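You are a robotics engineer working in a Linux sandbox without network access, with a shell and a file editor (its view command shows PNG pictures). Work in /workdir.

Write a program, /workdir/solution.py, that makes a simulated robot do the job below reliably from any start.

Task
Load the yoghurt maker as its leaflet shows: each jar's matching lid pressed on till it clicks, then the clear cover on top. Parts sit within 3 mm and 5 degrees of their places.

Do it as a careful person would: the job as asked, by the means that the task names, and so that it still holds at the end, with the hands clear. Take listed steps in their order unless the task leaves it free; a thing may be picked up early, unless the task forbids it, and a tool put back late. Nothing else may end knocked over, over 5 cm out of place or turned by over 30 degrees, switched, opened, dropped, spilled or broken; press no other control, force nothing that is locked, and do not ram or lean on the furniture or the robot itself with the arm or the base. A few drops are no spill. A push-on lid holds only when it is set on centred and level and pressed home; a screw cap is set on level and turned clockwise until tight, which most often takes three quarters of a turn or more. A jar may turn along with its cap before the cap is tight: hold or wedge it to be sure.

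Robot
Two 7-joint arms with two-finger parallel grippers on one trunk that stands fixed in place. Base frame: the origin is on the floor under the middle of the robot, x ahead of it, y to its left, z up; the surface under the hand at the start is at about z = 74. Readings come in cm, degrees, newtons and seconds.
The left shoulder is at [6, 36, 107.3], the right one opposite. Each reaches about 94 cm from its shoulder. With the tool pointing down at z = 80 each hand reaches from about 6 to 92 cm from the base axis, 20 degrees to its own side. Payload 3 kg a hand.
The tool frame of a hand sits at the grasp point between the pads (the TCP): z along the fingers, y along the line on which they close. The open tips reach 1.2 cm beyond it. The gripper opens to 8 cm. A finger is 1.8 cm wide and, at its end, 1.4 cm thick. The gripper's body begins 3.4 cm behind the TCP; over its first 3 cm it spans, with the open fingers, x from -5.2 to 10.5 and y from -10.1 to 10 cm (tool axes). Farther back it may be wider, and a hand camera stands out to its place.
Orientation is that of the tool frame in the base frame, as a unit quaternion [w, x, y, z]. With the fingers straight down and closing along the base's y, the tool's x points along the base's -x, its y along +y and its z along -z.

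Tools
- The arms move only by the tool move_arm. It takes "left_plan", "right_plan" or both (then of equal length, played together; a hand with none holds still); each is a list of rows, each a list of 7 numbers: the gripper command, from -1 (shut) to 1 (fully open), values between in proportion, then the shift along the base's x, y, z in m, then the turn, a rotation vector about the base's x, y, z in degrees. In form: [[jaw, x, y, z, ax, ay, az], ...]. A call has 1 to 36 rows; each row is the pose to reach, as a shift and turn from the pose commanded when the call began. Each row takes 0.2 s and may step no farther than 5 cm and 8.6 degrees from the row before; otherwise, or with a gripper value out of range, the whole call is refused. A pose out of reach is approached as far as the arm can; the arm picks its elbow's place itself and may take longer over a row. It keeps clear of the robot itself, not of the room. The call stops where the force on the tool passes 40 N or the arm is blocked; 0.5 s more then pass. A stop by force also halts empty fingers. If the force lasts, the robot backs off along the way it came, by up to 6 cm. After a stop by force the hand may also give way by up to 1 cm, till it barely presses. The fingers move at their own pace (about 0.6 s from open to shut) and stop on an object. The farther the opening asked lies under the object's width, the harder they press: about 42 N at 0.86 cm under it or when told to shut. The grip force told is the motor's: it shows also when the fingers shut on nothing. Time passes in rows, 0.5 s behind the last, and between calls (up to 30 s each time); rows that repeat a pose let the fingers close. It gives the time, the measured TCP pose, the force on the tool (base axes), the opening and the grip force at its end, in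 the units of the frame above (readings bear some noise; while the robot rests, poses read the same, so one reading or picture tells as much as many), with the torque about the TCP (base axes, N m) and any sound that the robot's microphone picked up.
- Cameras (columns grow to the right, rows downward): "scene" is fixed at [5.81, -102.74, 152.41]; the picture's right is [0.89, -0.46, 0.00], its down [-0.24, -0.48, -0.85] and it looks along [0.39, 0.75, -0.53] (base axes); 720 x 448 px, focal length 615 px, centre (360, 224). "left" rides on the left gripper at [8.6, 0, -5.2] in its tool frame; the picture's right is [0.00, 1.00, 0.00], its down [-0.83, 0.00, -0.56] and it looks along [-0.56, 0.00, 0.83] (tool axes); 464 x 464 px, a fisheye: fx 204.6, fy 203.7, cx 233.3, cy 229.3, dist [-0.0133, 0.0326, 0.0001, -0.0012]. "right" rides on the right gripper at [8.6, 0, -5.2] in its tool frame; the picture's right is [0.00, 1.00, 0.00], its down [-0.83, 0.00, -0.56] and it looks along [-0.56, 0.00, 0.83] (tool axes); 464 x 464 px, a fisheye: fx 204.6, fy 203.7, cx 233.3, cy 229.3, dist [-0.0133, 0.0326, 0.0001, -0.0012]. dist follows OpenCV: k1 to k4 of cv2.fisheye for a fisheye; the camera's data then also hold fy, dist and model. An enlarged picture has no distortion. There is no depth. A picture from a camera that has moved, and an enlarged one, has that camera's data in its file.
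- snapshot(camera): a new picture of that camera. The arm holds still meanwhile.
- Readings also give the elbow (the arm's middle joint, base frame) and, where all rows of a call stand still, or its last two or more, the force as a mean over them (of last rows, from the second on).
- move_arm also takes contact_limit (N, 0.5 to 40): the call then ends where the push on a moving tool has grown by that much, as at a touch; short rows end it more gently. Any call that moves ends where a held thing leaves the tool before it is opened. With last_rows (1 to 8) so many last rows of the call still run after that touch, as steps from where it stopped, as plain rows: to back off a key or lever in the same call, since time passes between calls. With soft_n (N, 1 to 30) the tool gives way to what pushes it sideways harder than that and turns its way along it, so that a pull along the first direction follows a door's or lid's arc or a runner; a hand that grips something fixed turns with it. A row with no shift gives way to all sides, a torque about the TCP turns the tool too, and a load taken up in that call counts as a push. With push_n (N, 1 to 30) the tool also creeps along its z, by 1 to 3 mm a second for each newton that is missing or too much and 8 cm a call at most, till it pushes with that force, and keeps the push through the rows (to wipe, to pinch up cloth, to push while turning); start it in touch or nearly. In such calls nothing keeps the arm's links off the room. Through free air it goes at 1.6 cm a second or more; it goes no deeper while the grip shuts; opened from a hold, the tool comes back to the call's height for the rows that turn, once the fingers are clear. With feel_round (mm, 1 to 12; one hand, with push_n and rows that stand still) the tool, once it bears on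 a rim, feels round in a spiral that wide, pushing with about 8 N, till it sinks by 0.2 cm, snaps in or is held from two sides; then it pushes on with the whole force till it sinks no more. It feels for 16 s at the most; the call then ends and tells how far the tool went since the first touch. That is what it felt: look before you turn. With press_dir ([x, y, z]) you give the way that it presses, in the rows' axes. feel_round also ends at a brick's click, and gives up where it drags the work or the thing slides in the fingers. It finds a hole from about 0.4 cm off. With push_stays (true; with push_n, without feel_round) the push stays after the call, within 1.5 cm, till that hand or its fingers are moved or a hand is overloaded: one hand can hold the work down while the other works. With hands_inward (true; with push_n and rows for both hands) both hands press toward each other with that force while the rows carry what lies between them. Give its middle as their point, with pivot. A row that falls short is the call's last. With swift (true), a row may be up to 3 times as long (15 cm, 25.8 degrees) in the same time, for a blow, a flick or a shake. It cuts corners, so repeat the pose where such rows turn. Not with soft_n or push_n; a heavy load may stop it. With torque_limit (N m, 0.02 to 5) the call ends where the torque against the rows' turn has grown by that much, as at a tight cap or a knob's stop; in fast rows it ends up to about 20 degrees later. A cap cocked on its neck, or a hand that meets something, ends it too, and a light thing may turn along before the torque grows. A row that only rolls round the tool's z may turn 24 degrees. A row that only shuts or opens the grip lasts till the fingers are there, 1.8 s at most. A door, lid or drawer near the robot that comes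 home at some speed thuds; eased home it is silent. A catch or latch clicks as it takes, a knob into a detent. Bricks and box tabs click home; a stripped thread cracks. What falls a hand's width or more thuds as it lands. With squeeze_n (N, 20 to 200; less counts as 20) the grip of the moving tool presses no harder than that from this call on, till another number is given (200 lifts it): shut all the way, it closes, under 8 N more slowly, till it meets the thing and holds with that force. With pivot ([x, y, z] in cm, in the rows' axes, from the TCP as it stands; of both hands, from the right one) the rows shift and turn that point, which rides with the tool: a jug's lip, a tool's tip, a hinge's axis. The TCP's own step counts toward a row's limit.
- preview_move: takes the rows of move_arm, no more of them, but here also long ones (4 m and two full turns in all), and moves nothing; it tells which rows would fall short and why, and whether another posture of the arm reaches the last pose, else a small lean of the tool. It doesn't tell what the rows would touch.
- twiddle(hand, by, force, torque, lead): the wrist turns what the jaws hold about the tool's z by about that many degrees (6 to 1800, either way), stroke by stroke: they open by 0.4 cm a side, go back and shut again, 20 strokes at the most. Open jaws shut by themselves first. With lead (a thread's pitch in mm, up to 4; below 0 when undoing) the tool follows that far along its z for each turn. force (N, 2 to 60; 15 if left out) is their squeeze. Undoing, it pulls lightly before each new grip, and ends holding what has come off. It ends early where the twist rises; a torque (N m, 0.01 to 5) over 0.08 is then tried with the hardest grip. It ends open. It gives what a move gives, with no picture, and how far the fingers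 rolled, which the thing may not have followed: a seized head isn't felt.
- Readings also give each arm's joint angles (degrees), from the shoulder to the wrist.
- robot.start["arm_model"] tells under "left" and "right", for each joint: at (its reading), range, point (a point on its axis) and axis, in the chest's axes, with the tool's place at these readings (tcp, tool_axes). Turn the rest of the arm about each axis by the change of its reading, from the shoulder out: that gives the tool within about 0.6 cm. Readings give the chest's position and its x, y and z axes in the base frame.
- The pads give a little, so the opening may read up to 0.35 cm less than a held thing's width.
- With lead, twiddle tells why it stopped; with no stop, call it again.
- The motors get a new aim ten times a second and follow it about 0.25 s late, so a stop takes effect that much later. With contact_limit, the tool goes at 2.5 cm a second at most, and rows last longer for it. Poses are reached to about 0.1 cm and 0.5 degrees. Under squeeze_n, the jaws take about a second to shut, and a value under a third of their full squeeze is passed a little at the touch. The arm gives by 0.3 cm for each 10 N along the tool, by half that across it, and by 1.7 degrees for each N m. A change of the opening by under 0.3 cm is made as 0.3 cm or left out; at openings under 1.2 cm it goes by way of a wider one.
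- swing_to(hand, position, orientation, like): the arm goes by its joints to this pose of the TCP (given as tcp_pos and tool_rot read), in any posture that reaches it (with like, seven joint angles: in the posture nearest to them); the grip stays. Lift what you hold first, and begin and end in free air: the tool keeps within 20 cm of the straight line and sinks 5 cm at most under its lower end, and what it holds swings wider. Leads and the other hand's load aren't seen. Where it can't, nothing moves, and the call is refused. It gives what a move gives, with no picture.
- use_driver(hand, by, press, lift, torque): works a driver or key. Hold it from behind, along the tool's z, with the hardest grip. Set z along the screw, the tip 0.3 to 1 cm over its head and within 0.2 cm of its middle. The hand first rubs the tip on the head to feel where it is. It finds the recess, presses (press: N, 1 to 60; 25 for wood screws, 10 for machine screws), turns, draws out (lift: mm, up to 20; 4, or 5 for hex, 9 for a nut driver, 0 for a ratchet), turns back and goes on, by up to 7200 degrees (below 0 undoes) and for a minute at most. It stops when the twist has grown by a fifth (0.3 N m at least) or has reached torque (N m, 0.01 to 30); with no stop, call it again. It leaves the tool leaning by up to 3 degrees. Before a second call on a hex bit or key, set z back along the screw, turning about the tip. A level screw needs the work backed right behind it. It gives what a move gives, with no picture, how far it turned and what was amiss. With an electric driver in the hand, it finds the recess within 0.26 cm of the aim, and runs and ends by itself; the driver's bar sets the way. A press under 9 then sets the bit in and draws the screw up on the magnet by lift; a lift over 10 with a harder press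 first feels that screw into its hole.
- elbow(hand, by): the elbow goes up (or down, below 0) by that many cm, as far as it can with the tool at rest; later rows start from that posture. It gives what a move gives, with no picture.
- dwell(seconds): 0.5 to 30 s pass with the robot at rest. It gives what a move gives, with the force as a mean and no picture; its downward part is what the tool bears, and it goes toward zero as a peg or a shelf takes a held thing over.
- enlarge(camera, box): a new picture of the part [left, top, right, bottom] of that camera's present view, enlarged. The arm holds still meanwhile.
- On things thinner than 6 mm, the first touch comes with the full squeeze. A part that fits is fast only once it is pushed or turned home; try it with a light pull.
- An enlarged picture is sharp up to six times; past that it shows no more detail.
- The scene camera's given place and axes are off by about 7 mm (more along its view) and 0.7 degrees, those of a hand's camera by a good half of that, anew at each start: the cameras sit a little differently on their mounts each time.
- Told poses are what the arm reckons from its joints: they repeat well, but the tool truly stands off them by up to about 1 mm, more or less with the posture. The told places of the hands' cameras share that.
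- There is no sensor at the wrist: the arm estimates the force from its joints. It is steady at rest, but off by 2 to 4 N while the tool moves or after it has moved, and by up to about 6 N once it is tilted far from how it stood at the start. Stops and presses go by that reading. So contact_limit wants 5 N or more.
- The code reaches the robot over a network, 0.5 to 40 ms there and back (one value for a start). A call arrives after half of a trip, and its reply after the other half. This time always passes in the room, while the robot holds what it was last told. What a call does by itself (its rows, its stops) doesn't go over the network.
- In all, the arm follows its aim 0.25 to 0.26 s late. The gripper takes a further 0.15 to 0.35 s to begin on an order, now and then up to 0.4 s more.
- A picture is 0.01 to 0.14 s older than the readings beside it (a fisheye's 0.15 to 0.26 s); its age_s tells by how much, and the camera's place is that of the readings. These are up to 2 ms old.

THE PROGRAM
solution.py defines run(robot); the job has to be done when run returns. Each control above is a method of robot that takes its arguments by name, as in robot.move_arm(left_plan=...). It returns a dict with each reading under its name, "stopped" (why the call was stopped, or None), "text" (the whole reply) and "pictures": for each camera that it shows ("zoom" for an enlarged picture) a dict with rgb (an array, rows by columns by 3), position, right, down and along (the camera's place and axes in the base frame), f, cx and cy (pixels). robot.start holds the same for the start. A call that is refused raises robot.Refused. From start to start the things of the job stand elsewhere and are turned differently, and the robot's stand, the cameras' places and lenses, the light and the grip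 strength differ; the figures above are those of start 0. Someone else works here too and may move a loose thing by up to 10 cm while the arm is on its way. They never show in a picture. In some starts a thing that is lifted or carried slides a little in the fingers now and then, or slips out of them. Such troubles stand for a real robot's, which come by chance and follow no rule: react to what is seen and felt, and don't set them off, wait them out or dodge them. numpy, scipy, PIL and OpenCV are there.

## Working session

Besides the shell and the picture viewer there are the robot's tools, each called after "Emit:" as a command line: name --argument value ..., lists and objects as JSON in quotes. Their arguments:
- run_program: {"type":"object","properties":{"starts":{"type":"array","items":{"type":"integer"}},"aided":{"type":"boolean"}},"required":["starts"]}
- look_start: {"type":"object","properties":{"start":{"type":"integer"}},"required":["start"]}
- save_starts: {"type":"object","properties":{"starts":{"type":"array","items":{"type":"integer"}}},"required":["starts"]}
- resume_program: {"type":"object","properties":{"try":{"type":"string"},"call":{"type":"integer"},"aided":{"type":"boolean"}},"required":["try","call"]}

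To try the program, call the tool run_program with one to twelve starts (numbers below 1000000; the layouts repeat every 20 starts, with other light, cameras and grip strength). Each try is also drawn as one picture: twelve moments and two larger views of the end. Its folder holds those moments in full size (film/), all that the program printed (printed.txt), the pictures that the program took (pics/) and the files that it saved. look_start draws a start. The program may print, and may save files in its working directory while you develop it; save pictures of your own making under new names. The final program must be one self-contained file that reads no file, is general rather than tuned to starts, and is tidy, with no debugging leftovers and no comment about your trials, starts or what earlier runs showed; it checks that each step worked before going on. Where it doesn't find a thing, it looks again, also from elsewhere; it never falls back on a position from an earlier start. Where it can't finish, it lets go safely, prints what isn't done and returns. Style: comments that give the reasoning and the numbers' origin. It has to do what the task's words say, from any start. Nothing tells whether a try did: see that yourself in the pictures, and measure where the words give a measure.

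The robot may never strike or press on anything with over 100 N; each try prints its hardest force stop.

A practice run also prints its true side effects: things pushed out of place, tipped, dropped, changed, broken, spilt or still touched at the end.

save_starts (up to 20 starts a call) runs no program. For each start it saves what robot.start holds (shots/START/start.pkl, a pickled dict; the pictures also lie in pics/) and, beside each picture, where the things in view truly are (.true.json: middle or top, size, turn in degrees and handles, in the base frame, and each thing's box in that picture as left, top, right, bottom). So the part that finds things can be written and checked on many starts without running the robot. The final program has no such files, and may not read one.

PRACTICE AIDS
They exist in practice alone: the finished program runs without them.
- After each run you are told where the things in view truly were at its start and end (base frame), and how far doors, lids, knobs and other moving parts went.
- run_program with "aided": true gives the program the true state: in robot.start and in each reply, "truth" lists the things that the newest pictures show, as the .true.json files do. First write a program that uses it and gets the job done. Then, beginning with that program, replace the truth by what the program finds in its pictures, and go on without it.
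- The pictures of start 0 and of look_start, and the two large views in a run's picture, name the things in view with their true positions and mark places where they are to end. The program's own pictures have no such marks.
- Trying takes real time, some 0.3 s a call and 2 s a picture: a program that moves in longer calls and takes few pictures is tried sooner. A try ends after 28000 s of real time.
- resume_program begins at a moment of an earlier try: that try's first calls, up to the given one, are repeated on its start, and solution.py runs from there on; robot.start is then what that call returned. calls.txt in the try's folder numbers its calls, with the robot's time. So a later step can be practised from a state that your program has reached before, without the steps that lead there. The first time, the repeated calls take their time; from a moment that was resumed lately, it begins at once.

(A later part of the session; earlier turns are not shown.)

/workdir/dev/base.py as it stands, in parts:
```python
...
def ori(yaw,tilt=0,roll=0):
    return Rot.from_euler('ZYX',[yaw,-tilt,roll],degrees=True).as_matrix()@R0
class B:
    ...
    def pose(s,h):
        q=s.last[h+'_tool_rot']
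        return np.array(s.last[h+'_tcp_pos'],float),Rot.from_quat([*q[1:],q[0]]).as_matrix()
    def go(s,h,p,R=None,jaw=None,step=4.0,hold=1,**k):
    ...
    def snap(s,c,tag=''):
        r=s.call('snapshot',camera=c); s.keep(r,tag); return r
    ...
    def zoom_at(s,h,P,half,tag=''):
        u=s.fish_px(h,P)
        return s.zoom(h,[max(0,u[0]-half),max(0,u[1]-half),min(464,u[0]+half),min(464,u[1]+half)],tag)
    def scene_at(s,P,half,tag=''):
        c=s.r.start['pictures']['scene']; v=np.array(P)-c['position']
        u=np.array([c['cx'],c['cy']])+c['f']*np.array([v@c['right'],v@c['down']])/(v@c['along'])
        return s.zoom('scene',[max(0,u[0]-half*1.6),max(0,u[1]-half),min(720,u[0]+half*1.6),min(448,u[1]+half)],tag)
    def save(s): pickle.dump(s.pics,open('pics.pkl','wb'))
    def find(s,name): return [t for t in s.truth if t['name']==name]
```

Emit:
run_program --starts '[4]' --aided true

```text
start 4: the program ran to its end; ended at 51 s after 48 calls; force stops 0; side effects: none; picture: runs/005_start4/film.png
truly, at the start (base frame, cm): yoghurt maker middle [73.8, 12.4, 77.5], turned -82.0 degrees; white yoghurt jar middle [65.1, 48.7, 78.3], turned -166.0 degrees; white yoghurt jar middle [76.1, 29.7, 78.3], turned 103.0 degrees; pink yoghurt jar middle [63.0, 39.1, 78.3], turned 175.0 degrees; pink yoghurt jar middle [68.0, 30.5, 78.3], turned -82.0 degrees; green yoghurt jar middle [77.0, 40.4, 78.3], turned -58.0 degrees; green yoghurt jar middle [59.3, 29.2, 78.3], turned -82.0 degrees; clear cover middle [77.4, -13.6, 79.1], turned -82.0 degrees; white jar lid middle [59.4, -4.3, 75.8], turned -82.0 degrees; white jar lid middle [49.8, 24.8, 75.8], turned 170.0 degrees; pink jar lid middle [54.6, -15.9, 75.8], turned -168.0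 degrees; pink jar lid middle [54.4, 12.5, 75.8], turned -163.0 degrees; green jar lid middle [60.1, -26.6, 75.8], turned 46.0 degrees; green jar lid middle [58.3, 4.2, 75.8], turned -82.0 degrees; long wooden board middle [66.8, 11.4, 74.6], turned -82.0 degrees; crank knob middle [87.5, -35.2, 75.7], turned -82.0 degrees
truly, at the end (base frame, cm): yoghurt maker middle [73.8, 12.4, 77.5], turned -82.0 degrees; white yoghurt jar middle [65.1, 48.7, 78.3], turned -166.0 degrees; white yoghurt jar middle [76.1, 29.7, 78.3], turned 103.0 degrees; pink yoghurt jar middle [63.0, 39.1, 78.3], turned 175.0 degrees; pink yoghurt jar middle [68.0, 30.5, 78.3], turned -82.0 degrees; green yoghurt jar middle [77.0, 40.4, 78.3], turned -58.0 degrees; green yoghurt jar middle [59.3, 29.2, 78.3], turned -82.0 degrees; clear cover middle [77.4, -13.6, 79.1], turned -82.0 degrees; white jar lid middle [59.4, -4.3, 75.8], turned -82.0 degrees; white jar lid middle [49.8, 24.8, 75.8], turned 170.0 degrees; pink jar lid middle [54.6, -15.9, 75.8], turned -168.0 degrees; pink jar lid middle [54.4, 12.5, 75.8], turned -163.0 degrees; green jar lid middle [60.1, -26.6, 75.8], turned 46.0 degrees; green jar lid middle [58.3, 4.2, 75.8], turned -82.0 degrees; long wooden board middle [66.8, 11.4, 74.6], turned -82.0 degrees
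0 0 [75.82, 12.4, 93.41] [12.3, 42.4, 8.8, 76.4, -6.6, 61.9, 22.1] [0.1, 0.2, 0.5] 19.4
-60 0 [74.8, 10.72, 93.41] [6.4, 42.4, 18.8, 78.4, -14.5, 61.2, -32.2] [1.4, 0.8, 0.5] 21.9
-120 0 [72.79, 10.68, 93.41] [-1.3, 41.3, 29.1, 83.6, -21.9, 61.0, -87.9] [2.1, 0.1, -2.2] 24.4
-120 0 [72.78, 10.6, 101.45] [-1.8, 36.6, 30.8, 79.3, -18.8, 69.4, -89.2] [0.6, -1.2, 0.2] 25.8
60 0 [74.86, 14.12, 93.3] [17.4, 39.0, 0.4, 81.9, -0.6, 59.2, 77.9] [1.4, -1.1, 2.7] 31.3
110 0 [73.05, 14.32, 93.44] [36.1, 37.5, -22.8, 87.7, 16.2, 57.8, 119.1] [2.7, 0.0, -0.6] 33.7
0 -20 [75.56, 12.59, 93.39] [16.9, 68.2, -0.9, 27.7, 7.5, 102.4, 23.0] [1.1, 0.2, 0.7] 37.0
0 15 [75.79, 12.37, 99.42] [23.1, 30.4, -4.3, 91.2, -4.0, 44.5, 22.3] [1.3, -0.5, -0.4] 39.2
0 0 [75.8, 12.4, 87.36] [19.5, 46.4, -1.1, 78.3, 0.9, 55.2, 18.3] [-0.3, -0.3, 0.0] 40.9
```

```bash
cd /workdir; ls runs/005_start4; cat > dev/tile.py <<'E'
import pickle,cv2,numpy as np,sys
def tile(ims,n,out,scale=1):
    h=max(i.shape[0] for i in ims);w=max(i.shape[1] for i in ims)
    ims=[cv2.copyMakeBorder(i,0,h-i.shape[0],0,w-i.shape[1],0) for i in ims]
    while len(ims)%n: ims.append(np.zeros_like(ims[0]))
    o=np.vstack([np.hstack(ims[i:i+n]) for i in range(0,len(ims),n)])
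    if scale!=1:o=cv2.resize(o,None,fx=scale,fy=scale,interpolation=cv2.INTER_AREA)
    cv2.imwrite(out,o)
if __name__=='__main__':
    P=pickle.load(open(sys.argv[1],'rb')); idx=eval(sys.argv[2])
    tile([P[i]['rgb'][:,:,::-1].copy() for i in idx],int(sys.argv[3]),sys.argv[4],float(sys.argv[5]) if len(sys.argv)>5 else 1)
E
python3 dev/tile.py runs/005_start4/pics.pkl "range(4)" 2 dev/a.png
python3 dev/tile.py runs/005_start4/pics.pkl "[5,9,17,23,24,26]" 3 dev/b.png
```

```text
calls.txt
film
film.png
pics
pics.pkl
printed.txt
solution.py
```

View /workdir/dev/a.png

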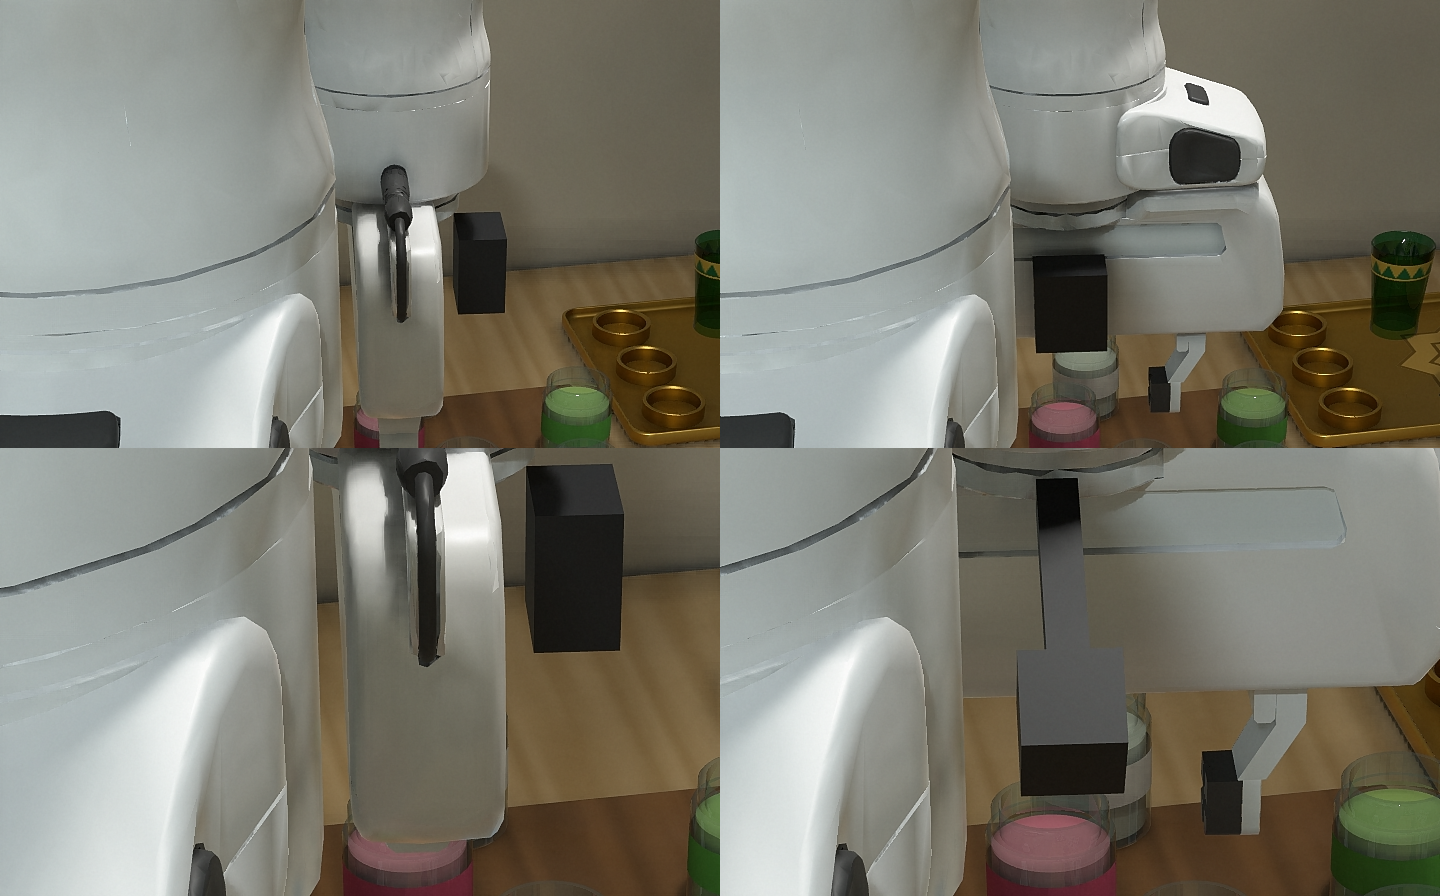

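View /workdir/dev/b.png

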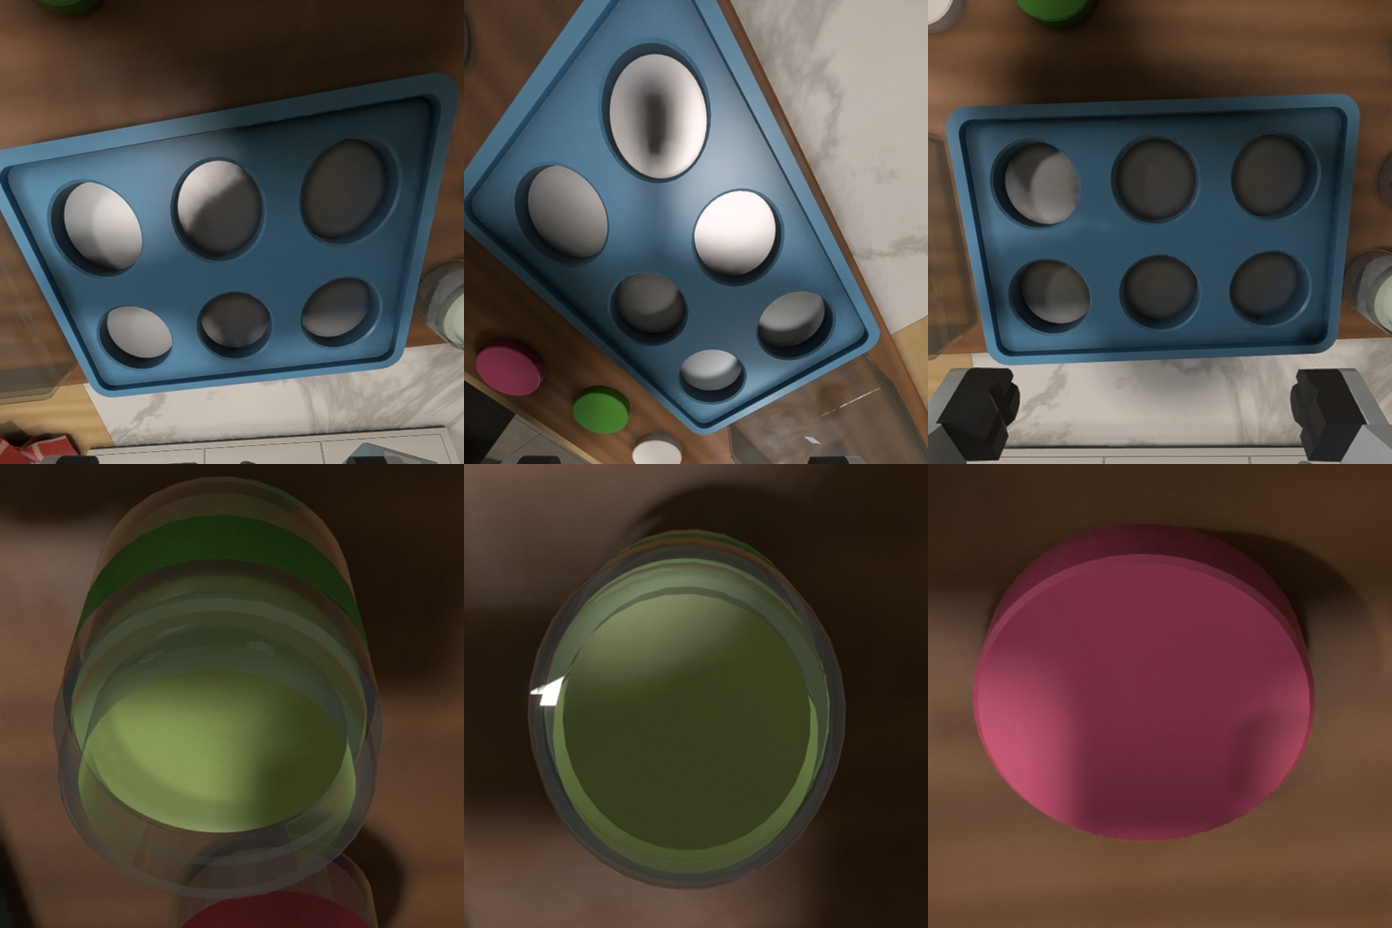

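```bash
cd /workdir; cat > dev/vis.py <<'E'
import numpy as np, cv2, pickle
from scipy.spatial.transform import Rotation as Rot
from scipy.optimize import least_squares
from scipy.ndimage import map_coordinates
def axes(p,c=np.zeros(6)):
    A=np.array([p['right'],p['down'],p['along']]).T
    return p['position']+A@c[:3], A@Rot.from_rotvec(c[3:],degrees=True).as_matrix()
def proj(p,P,c=np.zeros(6)):
    o,A=axes(p,c); v=(P-o)@A
    if p.get('model')=='fisheye':
        r=np.hypot(v[...,0],v[...,1])+1e-9; t=np.arctan2(r,v[...,2]); k=p['dist']
        s=t*(1+k[0]*t**2+k[1]*t**4+k[2]*t**6+k[3]*t**8)/r
        return np.stack([p['cx']+p['f']*s*v[...,0],p['cy']+p['fy']*s*v[...,1]],-1)
    return np.stack([p['cx']+p['f']*v[...,0]/v[...,2],p['cy']+p.get('fy',p['f'])*v[...,1]/v[...,2]],-1)
def circ(x,y,z,r,n=48):
    a=np.arange(n)*2*np.pi/n
    return np.stack([x+r*np.cos(a),y+r*np.sin(a),z+0*a],-1),np.stack([np.cos(a),np.sin(a),0*a],-1)
def draw(im,uv,col,s=1):
    for u in uv:
        if np.all(np.abs(u)<5000): cv2.circle(im,(int(round((u[0]*s+(s-1)/2)*16)),int(round((u[1]*s+(s-1)/2)*16))),12,col,-1,cv2.LINE_AA,4)
E
cat > dev/fitmaker.py <<'E'
import sys; sys.path.insert(0,'dev')
from vis import *; from tile import tile
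P=pickle.load(open('runs/005_start4/pics.pkl','rb'))
for p in P[4:8]: print({k:v for k,v in p.items() if k not in('rgb','state')})
Z=[p for p in P if p['tag']=='calz']
names='x y z yaw px py rw zlip zfloor a b zb pxo pyo'.split()
g=np.array([73.8,12.4,79.9,-82,7.0,7.0,2.75,-0.7,-2.7,12,8.3,-4.7,0,0])
def model(g):
    x,y,z,yaw,px,py,rw,zl,zf,a,b,zb,pxo,pyo=g
    pts=[];nr=[];kind=[];ctr=[]
    for i in(-1,0,1):
        for j in(-.5,.5):
            for k,zz in enumerate((zl,zf)):
                q,n=circ(i*px,j*py,zz,rw,40); pts.append(q);nr.append(n);kind+= [k]*40; ctr+=[[i*px,j*py]]*40
    for k,zz in((2,0),):
        for s in(-1,1):
            t=np.linspace(-1,1,30)
            pts.append(np.stack([t*(a-2),s*b+0*t,zz+0*t],-1));nr.append(np.tile([0,-s,0],(30,1)))
            pts.append(np.stack([s*a+0*t,t*(b-2),zz+0*t],-1));nr.append(np.tile([-s,0,0],(30,1)));kind+=[k]*60;ctr+=[[0,0]]*60
    R=Rot.from_euler('z',yaw,degrees=True).as_matrix()
    return np.vstack(pts),np.vstack(nr).astype(float),np.array(kind),np.array(ctr),R,np.array([x,y,z])
c=np.zeros(6)
for it,rng in enumerate([14,10,8,6,4,3,3,3]):
    obs=[]
    L,N,K,C,R,T=model(g)
    for p in Z:
        im=p['rgb'].astype(float)+4
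        F=cv2.GaussianBlur((im[...,2]-im[...,0])/(im[...,2]+im[...,0]),(0,0),0.8)
        o=(axes(p,c)[0]-T)@R
        zo=np.where(K==0,g[8],g[7]); q=o+(L-o)*((zo-o[2])/(L[:,2]-o[2]))[:,None]
        vis=np.where(K<2,np.hypot(*(q[:,:2]-C).T)<g[6]-.1,((o-L)*N).sum(1)>0.3)
        W=L@R.T+T; u=proj(p,W,c); tg=proj(p,W+.01*np.cross(N,[0,0,1])@R.T,c)-u; n0=proj(p,W+.01*N@R.T,c)-u
        n=np.stack([tg[:,1],-tg[:,0]],-1); n/=np.linalg.norm(n,axis=1)[:,None]; n*=np.sign((n*n0).sum(1))[:,None]
        vis&=(u>rng+2).all(1)&(u<461-rng).all(1)
        s=np.arange(-rng-1,rng+1.01,.25); uu=u[:,None]+s[None,:,None]*n[:,None]
        pr=map_coordinates(F,[uu[...,1],uu[...,0]],order=1); d=pr[:,8:]-pr[:,:-8]; k=d.argmax(1)
        vis&=d.max(1)>.04
        e=u+s[4:-4][k][:,None]*n
        obs.append((p,np.where(vis)[0],e[vis],n[vis]))
    free=list(range(0,9)) if it>0 else [0,1,2,3,4,5]
    def res(x):
        gg=g.copy(); gg[free]=x[6:]; L,N,K,C,R,T=model(gg); W=L@R.T+T
        return np.concatenate([((proj(p,W[i],x[:6])-e)*n).sum(1) for p,i,e,n in obs])
    r=least_squares(res,np.r_[c,g[free]],loss='cauchy',f_scale=1.); c=r.x[:6]; g[free]=r.x[6:]
    print(np.round(c,3),dict(zip(names,np.round(g,3).tolist())),np.median(np.abs(r.fun)))
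k=0
for p,i,e,n in obs:
    print(np.median(np.abs(r.fun[k:k+len(i)])).round(2),end=' '); k+=len(i)
pickle.dump((c,g),open('dev/cal4.pkl','wb'))
ims=[]
for p,i,e,n in [obs[k] for k in (0,2,6,8)]:
    im=cv2.resize(p['rgb'][:,:,::-1],None,fx=1.5,fy=1.5); L,N,K,C,R,T=model(g)
    draw(im,proj(p,(L@R.T+T)[i],c),(0,0,255),1.5); ims.append(im)
tile(ims,2,'dev/a.png')
E
python3 dev/fitmaker.py
```

```text
{'position': array([67.18, 12.41, 98.62]), 'right': array([-2.6e-03,  1.0e+00,  1.0e-04]), 'down': array([0.8296, 0.0021, 0.5583]), 'along': array([ 0.5583,  0.0016, -0.8296]), 'f': 204.6, 'cx': 233.3, 'cy': 229.3, 'fy': 203.7, 'dist': array([-0.0133,  0.0326,  0.0001, -0.0012]), 'model': 'fisheye', 'age_s': 0.213, 'tag': 'cal', 'cam': 'left'}
{'position': array([67.18, 12.41, 98.62]), 'right': array([-2.7e-03,  1.0e+00,  1.0e-04]), 'down': array([0.8296, 0.0021, 0.5583]), 'along': array([ 0.5583,  0.0016, -0.8296]), 'f': 295.5, 'cx': 232.6, 'cy': 359.8, 'age_s': 0.19, 'tag': 'calz', 'cam': 'zoom'}
{'position': array([70.44, 18.24, 98.58]), 'right': array([0.8639, 0.5038, 0.0047]), 'down': array([ 0.4136, -0.7144,  0.5645]), 'along': array([ 0.2877, -0.4857, -0.8255]), 'f': 204.6, 'cx': 233.3, 'cy': 229.3, 'fy': 203.7, 'dist': array([-0.0133,  0.0326,  0.0001, -0.0012]), 'model': 'fisheye', 'age_s': 0.187, 'tag': 'cal', 'cam': 'left'}
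{'position': array([70.44, 18.24, 98.58]), 'right': array([0.8638, 0.5039, 0.0047]), 'down': array([ 0.4136, -0.7144,  0.5645]), 'along': array([ 0.2878, -0.4857, -0.8254]), 'f': 294.3, 'cx': 235.3, 'cy': 362.2, 'age_s': 0.207, 'tag': 'calz', 'cam': 'zoom'}
[ 0.348  0.082  0.411  0.126 -0.276  0.257] {'x': 73.735, 'y': 12.401, 'z': 79.995, 'yaw': -82.466, 'px': 7.52, 'py': 7.607, 'rw': 2.75, 'zlip': -0.7, 'zfloor': -2.7, 'a': 12.0, 'b': 8.3, 'zb': -4.7, 'pxo': 0.0, 'pyo': 0.0} 0.7868938399195341
[ 0.314  0.097  0.439  0.157 -0.144  0.159] {'x': 73.746, 'y': 12.408, 'z': 79.991, 'yaw': -82.29, 'px': 7.482, 'py': 7.507, 'rw': 2.681, 'zlip': -0.814, 'zfloor': -2.463, 'a': 12.0, 'b': 8.3, 'zb': -4.7, 'pxo': 0.0, 'pyo': 0.0} 0.538869449395059
[ 0.317  0.097  0.448  0.172 -0.152  0.165] {'x': 73.747, 'y': 12.41, 'z': 79.981, 'yaw': -82.297, 'px': 7.48, 'py': 7.506, 'rw': 2.677, 'zlip': -0.823, 'zfloor': -2.456, 'a': 12.0, 'b': 8.3, 'zb': -4.7, 'pxo': 0.0, 'pyo': 0.0} 0.5049772650848223
[ 0.315  0.102  0.442  0.18  -0.149  0.168] {'x': 73.747, 'y': 12.41, 'z': 79.993, 'yaw': -82.289, 'px': 7.481, 'py': 7.508, 'rw': 2.677, 'zlip': -0.834, 'zfloor': -2.464, 'a': 12.0, 'b': 8.3, 'zb': -4.7, 'pxo': 0.0, 'pyo': 0.0} 0.5050670171402926
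[ 0.319  0.105  0.439  0.185 -0.161  0.176] {'x': 73.748, 'y': 12.409, 'z': 79.998, 'yaw': -82.299, 'px': 7.483, 'py': 7.51, 'rw': 2.678, 'zlip': -0.842, 'zfloor': -2.471, 'a': 12.0, 'b': 8.3, 'zb': -4.7, 'pxo': 0.0, 'pyo': 0.0} 0.4999204281872802
[ 0.32   0.108  0.44   0.191 -0.165  0.179] {'x': 73.747, 'y': 12.41, 'z': 79.998, 'yaw': -82.301, 'px': 7.483, 'py': 7.511, 'rw': 2.677, 'zlip': -0.843, 'zfloor': -2.47, 'a': 12.0, 'b': 8.3, 'zb': -4.7, 'pxo': 0.0, 'pyo': 0.0} 0.5019898678261787
[ 0.318  0.106  0.438  0.184 -0.16   0.174] {'x': 73.747, 'y': 12.409, 'z': 80.0, 'yaw': -82.294, 'px': 7.484, 'py': 7.512, 'rw': 2.677, 'zlip': -0.846, 'zfloor': -2.471, 'a': 12.0, 'b': 8.3, 'zb': -4.7, 'pxo': 0.0, 'pyo': 0.0} 0.5005275729687664
[ 0.319  0.106  0.441  0.189 -0.162  0.173] {'x': 73.747, 'y': 12.41, 'z': 79.996, 'yaw': -82.294, 'px': 7.483, 'py': 7.51, 'rw': 2.676, 'zlip': -0.844, 'zfloor': -2.469, 'a': 12.0, 'b': 8.3, 'zb': -4.7, 'pxo': 0.0, 'pyo': 0.0} 0.5004736520855402
0.5 0.5 0.48 0.5 0.5 0.5 1.0 0.5 0.49 
```

View /workdir/dev/a.png

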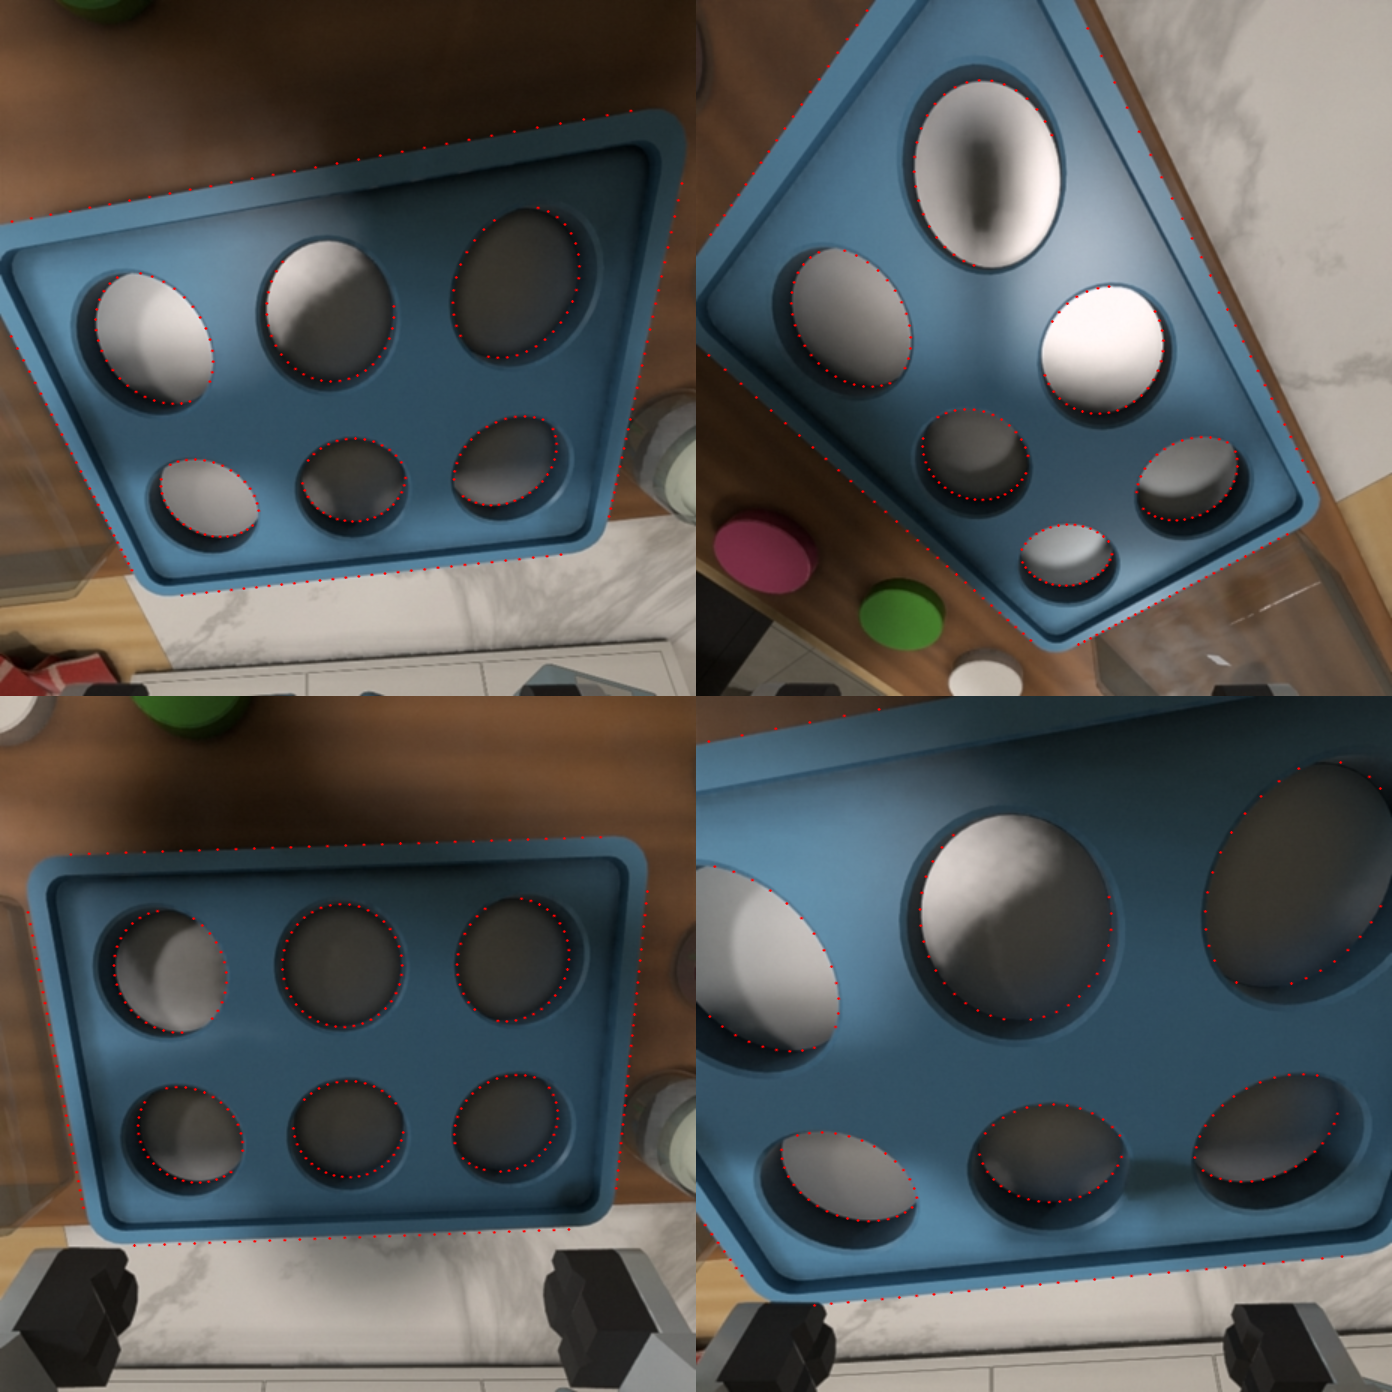

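```bash
cd /workdir; cat dev/base.py > solution.py; cat >> solution.py <<'E'
def show(tag,r,h='left'):
    print(tag,r['time_s'],r['stopped'],r[h+'_tcp_pos'],r[h+'_ft_force'],r[h+'_finger_gap'],r[h+'_gripper_force'],{k:v for k,v in r.items() if not k.startswith(('left_','right_','chest','truth','pictures','text','time','stopped','left joints','right joints'))})
def J(g): return g/4-1
def run(robot):
    b=B(robot)
    b.go('right',[62,-22,102],ori(0)); b.scene_at([60,-22,108],110,'hand0')
    b.go('right',[62,-22,102],ori(90)); b.scene_at([62,-22,108],110,'hand90')
    b.go('right',[62,-22,102],ori(0),jaw=J(5.6),hold=4); b.scene_at([60,-22,104],60,'hand0')
    b.go('right',[62,-22,102],ori(-90)); b.scene_at([62,-22,104],60,'hand-90')
    b.go('right',[55,-25,105],ori(0),jaw=1)
    M=np.array([73.75,12.41]); Rm=Rot.from_euler('z',-82.3,degrees=True).as_matrix()[:2,:2]
    W=lambda i,j:M+Rm@[7.5*i,3.75*j]
    h='left'
    for P,w,yaw,L,off in (([59.3,29.2],W(1,-1),-37,[58.3,4.2],0),([68,30.5],W(0,-1),-37,[54.4,12.5],.2)):
        b.go(h,[*P,92],ori(-10),jaw=J(7))
        b.go(h,[*P,79.4])
        show('grip',b.go(h,[*P,79.4],jaw=-1,hold=4))
        b.go(h,[*P,90]); b.go(h,[*w,90],ori(yaw)); b.zoom_at(h,[*w,86],110,'heldjar')
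        show('above',b.go(h,[w[0]+off,w[1],84.4],hold=2)); b.zoom_at(h,[*w,81],110,'heldjar')
        show('down',b.go(h,[w[0]+off,w[1],81.3],step=.4,contact_limit=8))
        p=b.pose(h)[0]
        show('open',b.go(h,p,jaw=J(6.6),hold=3))
        b.go(h,[*w,92]); b.zoom_at(h,[*w,82],60,'jarin')
        print(b.find('green yoghurt jar'),b.find('pink yoghurt jar'))
    for w,yaw,L,off in ((W(1,-1),-37,[58.3,4.2],0),(W(0,-1),-37,[54.4,12.5],.2)):
        b.go(h,[*L,92],ori(8),jaw=J(7.4)); b.go(h,[*L,76.65])
        show('grip',b.go(h,[*L,76.65],jaw=-1,hold=4))
        b.go(h,[*L,90]); b.go(h,[*w,90],ori(yaw)); b.zoom_at(h,[*w,88],110,'heldlid')
        show('above',b.go(h,[w[0]+off,w[1],85.7],hold=2)); b.zoom_at(h,[*w,84],90,'heldlid')
        show('touch',b.go(h,[w[0]+off,w[1],83.5],step=.2,contact_limit=6)); b.zoom_at(h,[*w,84],90,'heldlid')
        for k in range(3):
            r=b.go(h,b.pose(h)[0]-[0,0,.3],step=.1,hold=2); show('press',r)
        b.zoom_at(h,[*w,84],90,'heldlid')
        p=b.pose(h)[0]
        show('open',b.go(h,p+[0,0,.3],jaw=J(7),hold=3))
        b.go(h,[*w,92]); b.zoom_at(h,[*w,82],60,'lidon')
        print(b.find('green jar lid'),b.find('pink jar lid'))
    b.go(h,[55,35,100],ori(0))
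    h='right';K=[77.4,-13.6]
    b.go(h,[*K,92],ori(8),jaw=J(5)); b.zoom_at(h,[*K,82],60,'knob'); b.go(h,[*K,82.3]); b.zoom_at(h,[*K,82],90,'knob')
    show('grip',b.go(h,[*K,82.3],jaw=-1,hold=4),h)
    show('lift',b.go(h,[*K,94]),h); b.snap(h,'cover')
    show('lift',b.go(h,[*K,84]),h);show('down',b.go(h,[*K,82],contact_limit=6),h)
    b.go(h,b.pose(h)[0],jaw=J(5),hold=3);b.go(h,[*K,94])
    b.save()
E
```

```text
(no output)
```

Emit:
run_program --starts '[4]' --aided true

```text
start 4: the program ran to its end; ended at 100 s after 79 calls; force stops 0; side effects: none; picture: runs/006_start4/film.png
truly, at the start (base frame, cm): yoghurt maker middle [73.8, 12.4, 77.5], turned -82.0 degrees; white yoghurt jar middle [65.1, 48.7, 78.3], turned -166.0 degrees; white yoghurt jar middle [76.1, 29.7, 78.3], turned 103.0 degrees; pink yoghurt jar middle [63.0, 39.1, 78.3], turned 175.0 degrees; pink yoghurt jar middle [68.0, 30.5, 78.3], turned -82.0 degrees; green yoghurt jar middle [77.0, 40.4, 78.3], turned -58.0 degrees; green yoghurt jar middle [59.3, 29.2, 78.3], turned -82.0 degrees; clear cover middle [77.4, -13.6, 79.1], turned -82.0 degrees; white jar lid middle [59.4, -4.3, 75.8], turned -82.0 degrees; white jar lid middle [49.8, 24.8, 75.8], turned 170.0 degrees; pink jar lid middle [54.6, -15.9, 75.8], turned -168.0 degrees; pink jar lid middle [54.4, 12.5, 75.8], turned -163.0 degrees; green jar lid middle [60.1, -26.6, 75.8], turned 46.0 degrees; green jar lid middle [58.3, 4.2, 75.8], turned -82.0 degrees; long wooden board middle [66.8, 11.4, 74.6], turned -82.0 degrees; crank knob middle [87.5, -35.2, 75.7], turned -82.0 degrees
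truly, at the end (base frame, cm): yoghurt maker middle [73.8, 12.4, 77.5], turned -82.0 degrees; white yoghurt jar middle [65.1, 48.7, 78.3], turned -166.0 degrees; white yoghurt jar middle [76.1, 29.7, 78.3], turned 103.0 degrees; pink yoghurt jar middle [63.0, 39.1, 78.3], turned 175.0 degrees; pink yoghurt jar middle [70.2, 11.8, 80.5], turned -106.0 degrees; green yoghurt jar middle [77.0, 40.4, 78.3], turned -58.0 degrees; green yoghurt jar middle [71.1, 4.4, 80.5], turned -109.0 degrees; clear cover middle [77.4, -13.6, 79.1], turned -82.0 degrees; white jar lid middle [59.4, -4.3, 75.8], turned -82.0 degrees; white jar lid middle [49.8, 24.8, 75.8], turned 170.0 degrees; pink jar lid middle [54.6, -15.9, 75.8], turned -168.0 degrees; pink jar lid middle [70.1, 11.8, 83.3], turned 153.0 degrees; green jar lid middle [60.1, -26.6, 75.8], turned 46.0 degrees; green jar lid middle [71.1, 4.4, 83.3], turned -127.0 degrees; red napkin middle [97.6, -16.1, 76.5], its own corners [[101.0, -6.3, 74.2], [95.0, -13.5, 74.1], [97.8, -27.5, 74.1], [102.4, -11.4, 74.1]], 17% lying open; crank knob middle [87.5, -35.2, 75.7], turned -82.0 degrees
.3, -0.2] 7.03 0.0 {}
[{'name': 'green jar lid', 'centre': [60.1, -26.6, 75.8], 'size': [5.6, 5.6, 1.3], 'yaw': 46.0, 'tilt': 0, 'foot_top_z': [75.2, 76.5]}, {'name': 'green jar lid', 'centre': [71.1, 4.4, 83.3], 'size': [5.6, 5.6, 1.3], 'yaw': -127.0, 'tilt': 0, 'foot_top_z': [82.6, 83.9]}] [{'name': 'pink jar lid', 'centre': [54.6, -15.9, 75.8], 'size': [5.6, 5.6, 1.3], 'yaw': -168.0, 'tilt': 0, 'foot_top_z': [75.2, 76.5]}, {'name': 'pink jar lid', 'centre': [54.4, 12.5, 75.8], 'size': [5.6, 5.6, 1.3], 'yaw': -163.0, 'tilt': 0, 'foot_top_z': [75.2, 76.5]}]
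grip 71.5 None [54.38, 12.48, 76.73] [-0.3, -0.8, 0.3] 5.46 30.4 {}
above 76.2 None [70.2, 11.8, 85.66] [1.4, 1.1, 0.6] 5.46 31.2 {}
stopped stopped in row 7 (left hand): the force on the tool changed by as much as was asked; the commanded pose now lies on the row's line, as far along as the tool got
touch 78.1 stopped in row 7 (left hand): the force on the tool changed by as much as was asked; the commanded pose now lies on the row's line, as far along as the tool got [70.23, 11.84, 85.03] [-0.3, 0.1, 0.5] 5.46 31.1 {}
press 79.6 None [70.25, 11.84, 85.02] [-1.8, 0.8, 6.2] 5.46 30.4 {}
press 81.1 None [70.28, 11.82, 84.96] [-2.5, 1.0, 8.9] 5.46 31.4 {}
press 82.7 None [70.25, 11.86, 84.37] [1.6, 1.2, 5.7] 5.46 30.9 {}
open 84.0 None [70.25, 11.85, 84.41] [2.9, 0.3, 0.7] 6.96 0.0 {}
[{'name': 'green jar lid', 'centre': [60.1, -26.6, 75.8], 'size': [5.6, 5.6, 1.3], 'yaw': 46.0, 'tilt': 0, 'foot_top_z': [75.2, 76.5]}, {'name': 'green jar lid', 'centre': [71.1, 4.4, 83.3], 'size': [5.6, 5.6, 1.3], 'yaw': -127.0, 'tilt': 0, 'foot_top_z': [82.6, 83.9]}] [{'name': 'pink jar lid', 'centre': [54.6, -15.9, 75.8], 'size': [5.6, 5.6, 1.3], 'yaw': -168.0, 'tilt': 0, 'foot_top_z': [75.2, 76.5]}, {'name': 'pink jar lid', 'centre': [70.1, 11.8, 83.3], 'size': [5.6, 5.6, 1.3], 'yaw': 153.0, 'tilt': 0, 'foot_top_z': [82.6, 83.9]}]
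grip 93.3 None [77.45, -13.62, 82.23] [-0.2, -0.8, 0.5] 2.73 30.7 {}
lift 94.6 None [77.33, -13.54, 94.0] [1.1, 0.3, -1.8] 2.73 31.2 {}
lift 96.0 None [77.4, -13.62, 83.98] [-0.1, 0.5, -3.3] 2.73 30.9 {}
stopped stopped in row 2 (right hand): the force on the tool changed by as much as was asked; the commanded pose now lies on the row's line, as far along as the tool got
down 97.6 stopped in row 2 (right hand): the force on the tool changed by as much as was asked; the commanded pose now lies on the row's line, as far along as the tool got [77.47, -13.61, 82.22] [0.3, 0.2, -1.3] 2.73 30.9 {}
```

```bash
cd /workdir; R=$(ls -d runs/* | tail -1); cut -c1-420 $R/printed.txt; python3 dev/tile.py $R/pics.pkl "range(4)" 2 dev/a.png; python3 dev/tile.py $R/pics.pkl "[4,5,6,11,13,14,16,18,19,20,21,22]" 4 dev/b.png 0.75
```

```text
grip 19.2 None [59.33, 29.14, 79.49] [1.8, -1.3, 0.7] 5.18 31.3 {}
above 23.9 None [71.1, 4.51, 84.4] [1.1, -1.0, -1.1] 5.18 31.1 {}
down 26.3 None [71.09, 4.52, 81.69] [1.6, -0.9, 5.3] 5.18 30.8 {}
open 28.8 None [71.09, 4.52, 81.69] [1.3, -1.4, 1.1] 6.58 0.1 {}
[{'name': 'green yoghurt jar', 'centre': [77.0, 40.4, 78.3], 'size': [5.2, 5.2, 6.2], 'yaw': -58.0, 'tilt': 0, 'foot_top_z': [75.2, 81.4]}, {'name': 'green yoghurt jar', 'centre': [71.1, 4.5, 80.5], 'size': [5.2, 5.2, 6.2], 'yaw': -109.0, 'tilt': 0, 'foot_top_z': [77.4, 83.6]}] [{'name': 'pink yoghurt jar', 'centre': [63.0, 39.1, 78.3], 'size': [5.2, 5.2, 6.2], 'yaw': 175.0, 'tilt': 0, 'foot_top_z': [75.2, 81.4]}, {'
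grip 37.2 None [67.96, 30.51, 79.46] [0.2, -0.6, 1.3] 5.18 31.2 {}
above 41.6 None [70.26, 12.0, 84.43] [1.9, 0.2, -0.3] 5.18 30.7 {}
stopped stopped in row 5 (left hand): the force on the tool changed by as much as was asked; the commanded pose now lies on the row's line, as far along as the tool got
down 43.1 stopped in row 5 (left hand): the force on the tool changed by as much as was asked; the commanded pose now lies on the row's line, as far along as the tool got [70.22, 11.9, 83.29] [2.7, 0.4, -0.2] 5.18 30.9 {}
open 44.8 None [70.33, 11.91, 83.28] [0.7, -1.0, 2.4] 6.58 0.1 {}
[{'name': 'green yoghurt jar', 'centre': [77.0, 40.4, 78.3], 'size': [5.2, 5.2, 6.2], 'yaw': -58.0, 'tilt': 0, 'foot_top_z': [75.2, 81.4]}, {'name': 'green yoghurt jar', 'centre': [71.1, 4.5, 80.5], 'size': [5.2, 5.2, 6.2], 'yaw': -109.0, 'tilt': 0, 'foot_top_z': [77.4, 83.6]}] [{'name': 'pink yoghurt jar', 'centre': [63.0, 39.1, 78.3], 'size': [5.2, 5.2, 6.2], 'yaw': 175.0, 'tilt': 0, 'foot_top_z': [75.2, 81.4]}, {'
grip 51.5 None [58.33, 4.17, 76.74] [1.8, 0.6, 1.5] 5.53 31.1 {}
above 56.3 None [70.98, 4.38, 85.77] [1.0, 0.7, 0.2] 5.53 30.6 {}
stopped stopped in row 10 (left hand): the force on the tool changed by as much as was asked; the commanded pose now lies on the row's line, as far along as the tool got
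touch 58.9 stopped in row 10 (left hand): the force on the tool changed by as much as was asked; the commanded pose now lies on the row's line, as far along as the tool got [71.05, 4.44, 84.17] [0.1, -0.6, 0.8] 5.53 30.9 {}
press 60.4 None [71.08, 4.42, 84.15] [-1.5, 0.0, 5.8] 5.53 31.0 {}
press 61.9 None [71.1, 4.42, 84.14] [-1.9, 1.2, 10.8] 5.53 31.3 {}
press 63.4 None [71.12, 4.44, 84.13] [-3.1, 0.6, 15.5] 5.53 30.6 {}
open 64.8 None [71.04, 4.5, 83.53] [0.8, 0.3, -0.2] 7.03 0.0 {}
[{'name': 'green jar lid', 'centre': [60.1, -26.6, 75.8], 'size': [5.6, 5.6, 1.3], 'yaw': 46.0, 'tilt': 0, 'foot_top_z': [75.2, 76.5]}, {'name': 'green jar lid', 'centre': [71.1, 4.4, 83.3], 'size': [5.6, 5.6, 1.3], 'yaw': -127.0, 'tilt': 0, 'foot_top_z': [82.6, 83.9]}] [{'name': 'pink jar lid', 'centre': [54.6, -15.9, 75.8], 'size': [5.6, 5.6, 1.3], 'yaw': -168.0, 'tilt': 0, 'foot_top_z': [75.2, 76.5]}, {'name': 'pi
grip 71.5 None [54.38, 12.48, 76.73] [-0.3, -0.8, 0.3] 5.46 30.4 {}
above 76.2 None [70.2, 11.8, 85.66] [1.4, 1.1, 0.6] 5.46 31.2 {}
stopped stopped in row 7 (left hand): the force on the tool changed by as much as was asked; the commanded pose now lies on the row's line, as far along as the tool got
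touch 78.1 stopped in row 7 (left hand): the force on the tool changed by as much as was asked; the commanded pose now lies on the row's line, as far along as the tool got [70.23, 11.84, 85.03] [-0.3, 0.1, 0.5] 5.46 31.1 {}
press 79.6 None [70.25, 11.84, 85.02] [-1.8, 0.8, 6.2] 5.46 30.4 {}
press 81.1 None [70.28, 11.82, 84.96] [-2.5, 1.0, 8.9] 5.46 31.4 {}
press 82.7 None [70.25, 11.86, 84.37] [1.6, 1.2, 5.7] 5.46 30.9 {}
open 84.0 None [70.25, 11.85, 84.41] [2.9, 0.3, 0.7] 6.96 0.0 {}
[{'name': 'green jar lid', 'centre': [60.1, -26.6, 75.8], 'size': [5.6, 5.6, 1.3], 'yaw': 46.0, 'tilt': 0, 'foot_top_z': [75.2, 76.5]}, {'name': 'green jar lid', 'centre': [71.1, 4.4, 83.3], 'size': [5.6, 5.6, 1.3], 'yaw': -127.0, 'tilt': 0, 'foot_top_z': [82.6, 83.9]}] [{'name': 'pink jar lid', 'centre': [54.6, -15.9, 75.8], 'size': [5.6, 5.6, 1.3], 'yaw': -168.0, 'tilt': 0, 'foot_top_z': [75.2, 76.5]}, {'name': 'pi
grip 93.3 None [77.45, -13.62, 82.23] [-0.2, -0.8, 0.5] 2.73 30.7 {}
lift 94.6 None [77.33, -13.54, 94.0] [1.1, 0.3, -1.8] 2.73 31.2 {}
lift 96.0 None [77.4, -13.62, 83.98] [-0.1, 0.5, -3.3] 2.73 30.9 {}
stopped stopped in row 2 (right hand): the force on the tool changed by as much as was asked; the commanded pose now lies on the row's line, as far along as the tool got
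down 97.6 stopped in row 2 (right hand): the force on the tool changed by as much as was asked; the commanded pose now lies on the row's line, as far along as the tool got [77.47, -13.61, 82.22] [0.3, 0.2, -1.3] 2.73 30.9 {}
```

```bash
cd /workdir; ls runs dev; tail -30 runs/006_start4/calls.txt | head -40
```

```text
dev:
a.png
b.png
base.py
cal4.pkl
fitmaker.py
left_0.png
left_12.png
left_18.png
left_6.png
m.py
m2.py
right_0.png
right_12.png
right_18.png
right_6.png
scene_0.png
scene_12.png
scene_16.png
scene_4.png
scene_8.png
tile.py
vis.py

runs:
002_start3
003_start4
004_start16
005_start4
006_start4
50 66.1 s enlarge
51 68.0 s move_arm
52 69.5 s move_arm
53 71.5 s move_arm
54 73.0 s move_arm
55 74.9 s move_arm
56 74.9 s enlarge
57 76.2 s move_arm
58 76.2 s enlarge
59 78.1 s move_arm
60 78.1 s enlarge
61 79.6 s move_arm
62 81.1 s move_arm
63 82.7 s move_arm
64 82.7 s enlarge
65 84.0 s move_arm
66 85.1 s move_arm
67 85.1 s enlarge
68 87.6 s move_arm
69 90.0 s move_arm
70 90.1 s enlarge
71 91.4 s move_arm
72 91.4 s enlarge
73 93.3 s move_arm
74 94.6 s move_arm
75 94.7 s snapshot
76 96.0 s move_arm
77 97.6 s move_arm
78 99.1 s move_arm
79 100.4 s move_arm
```

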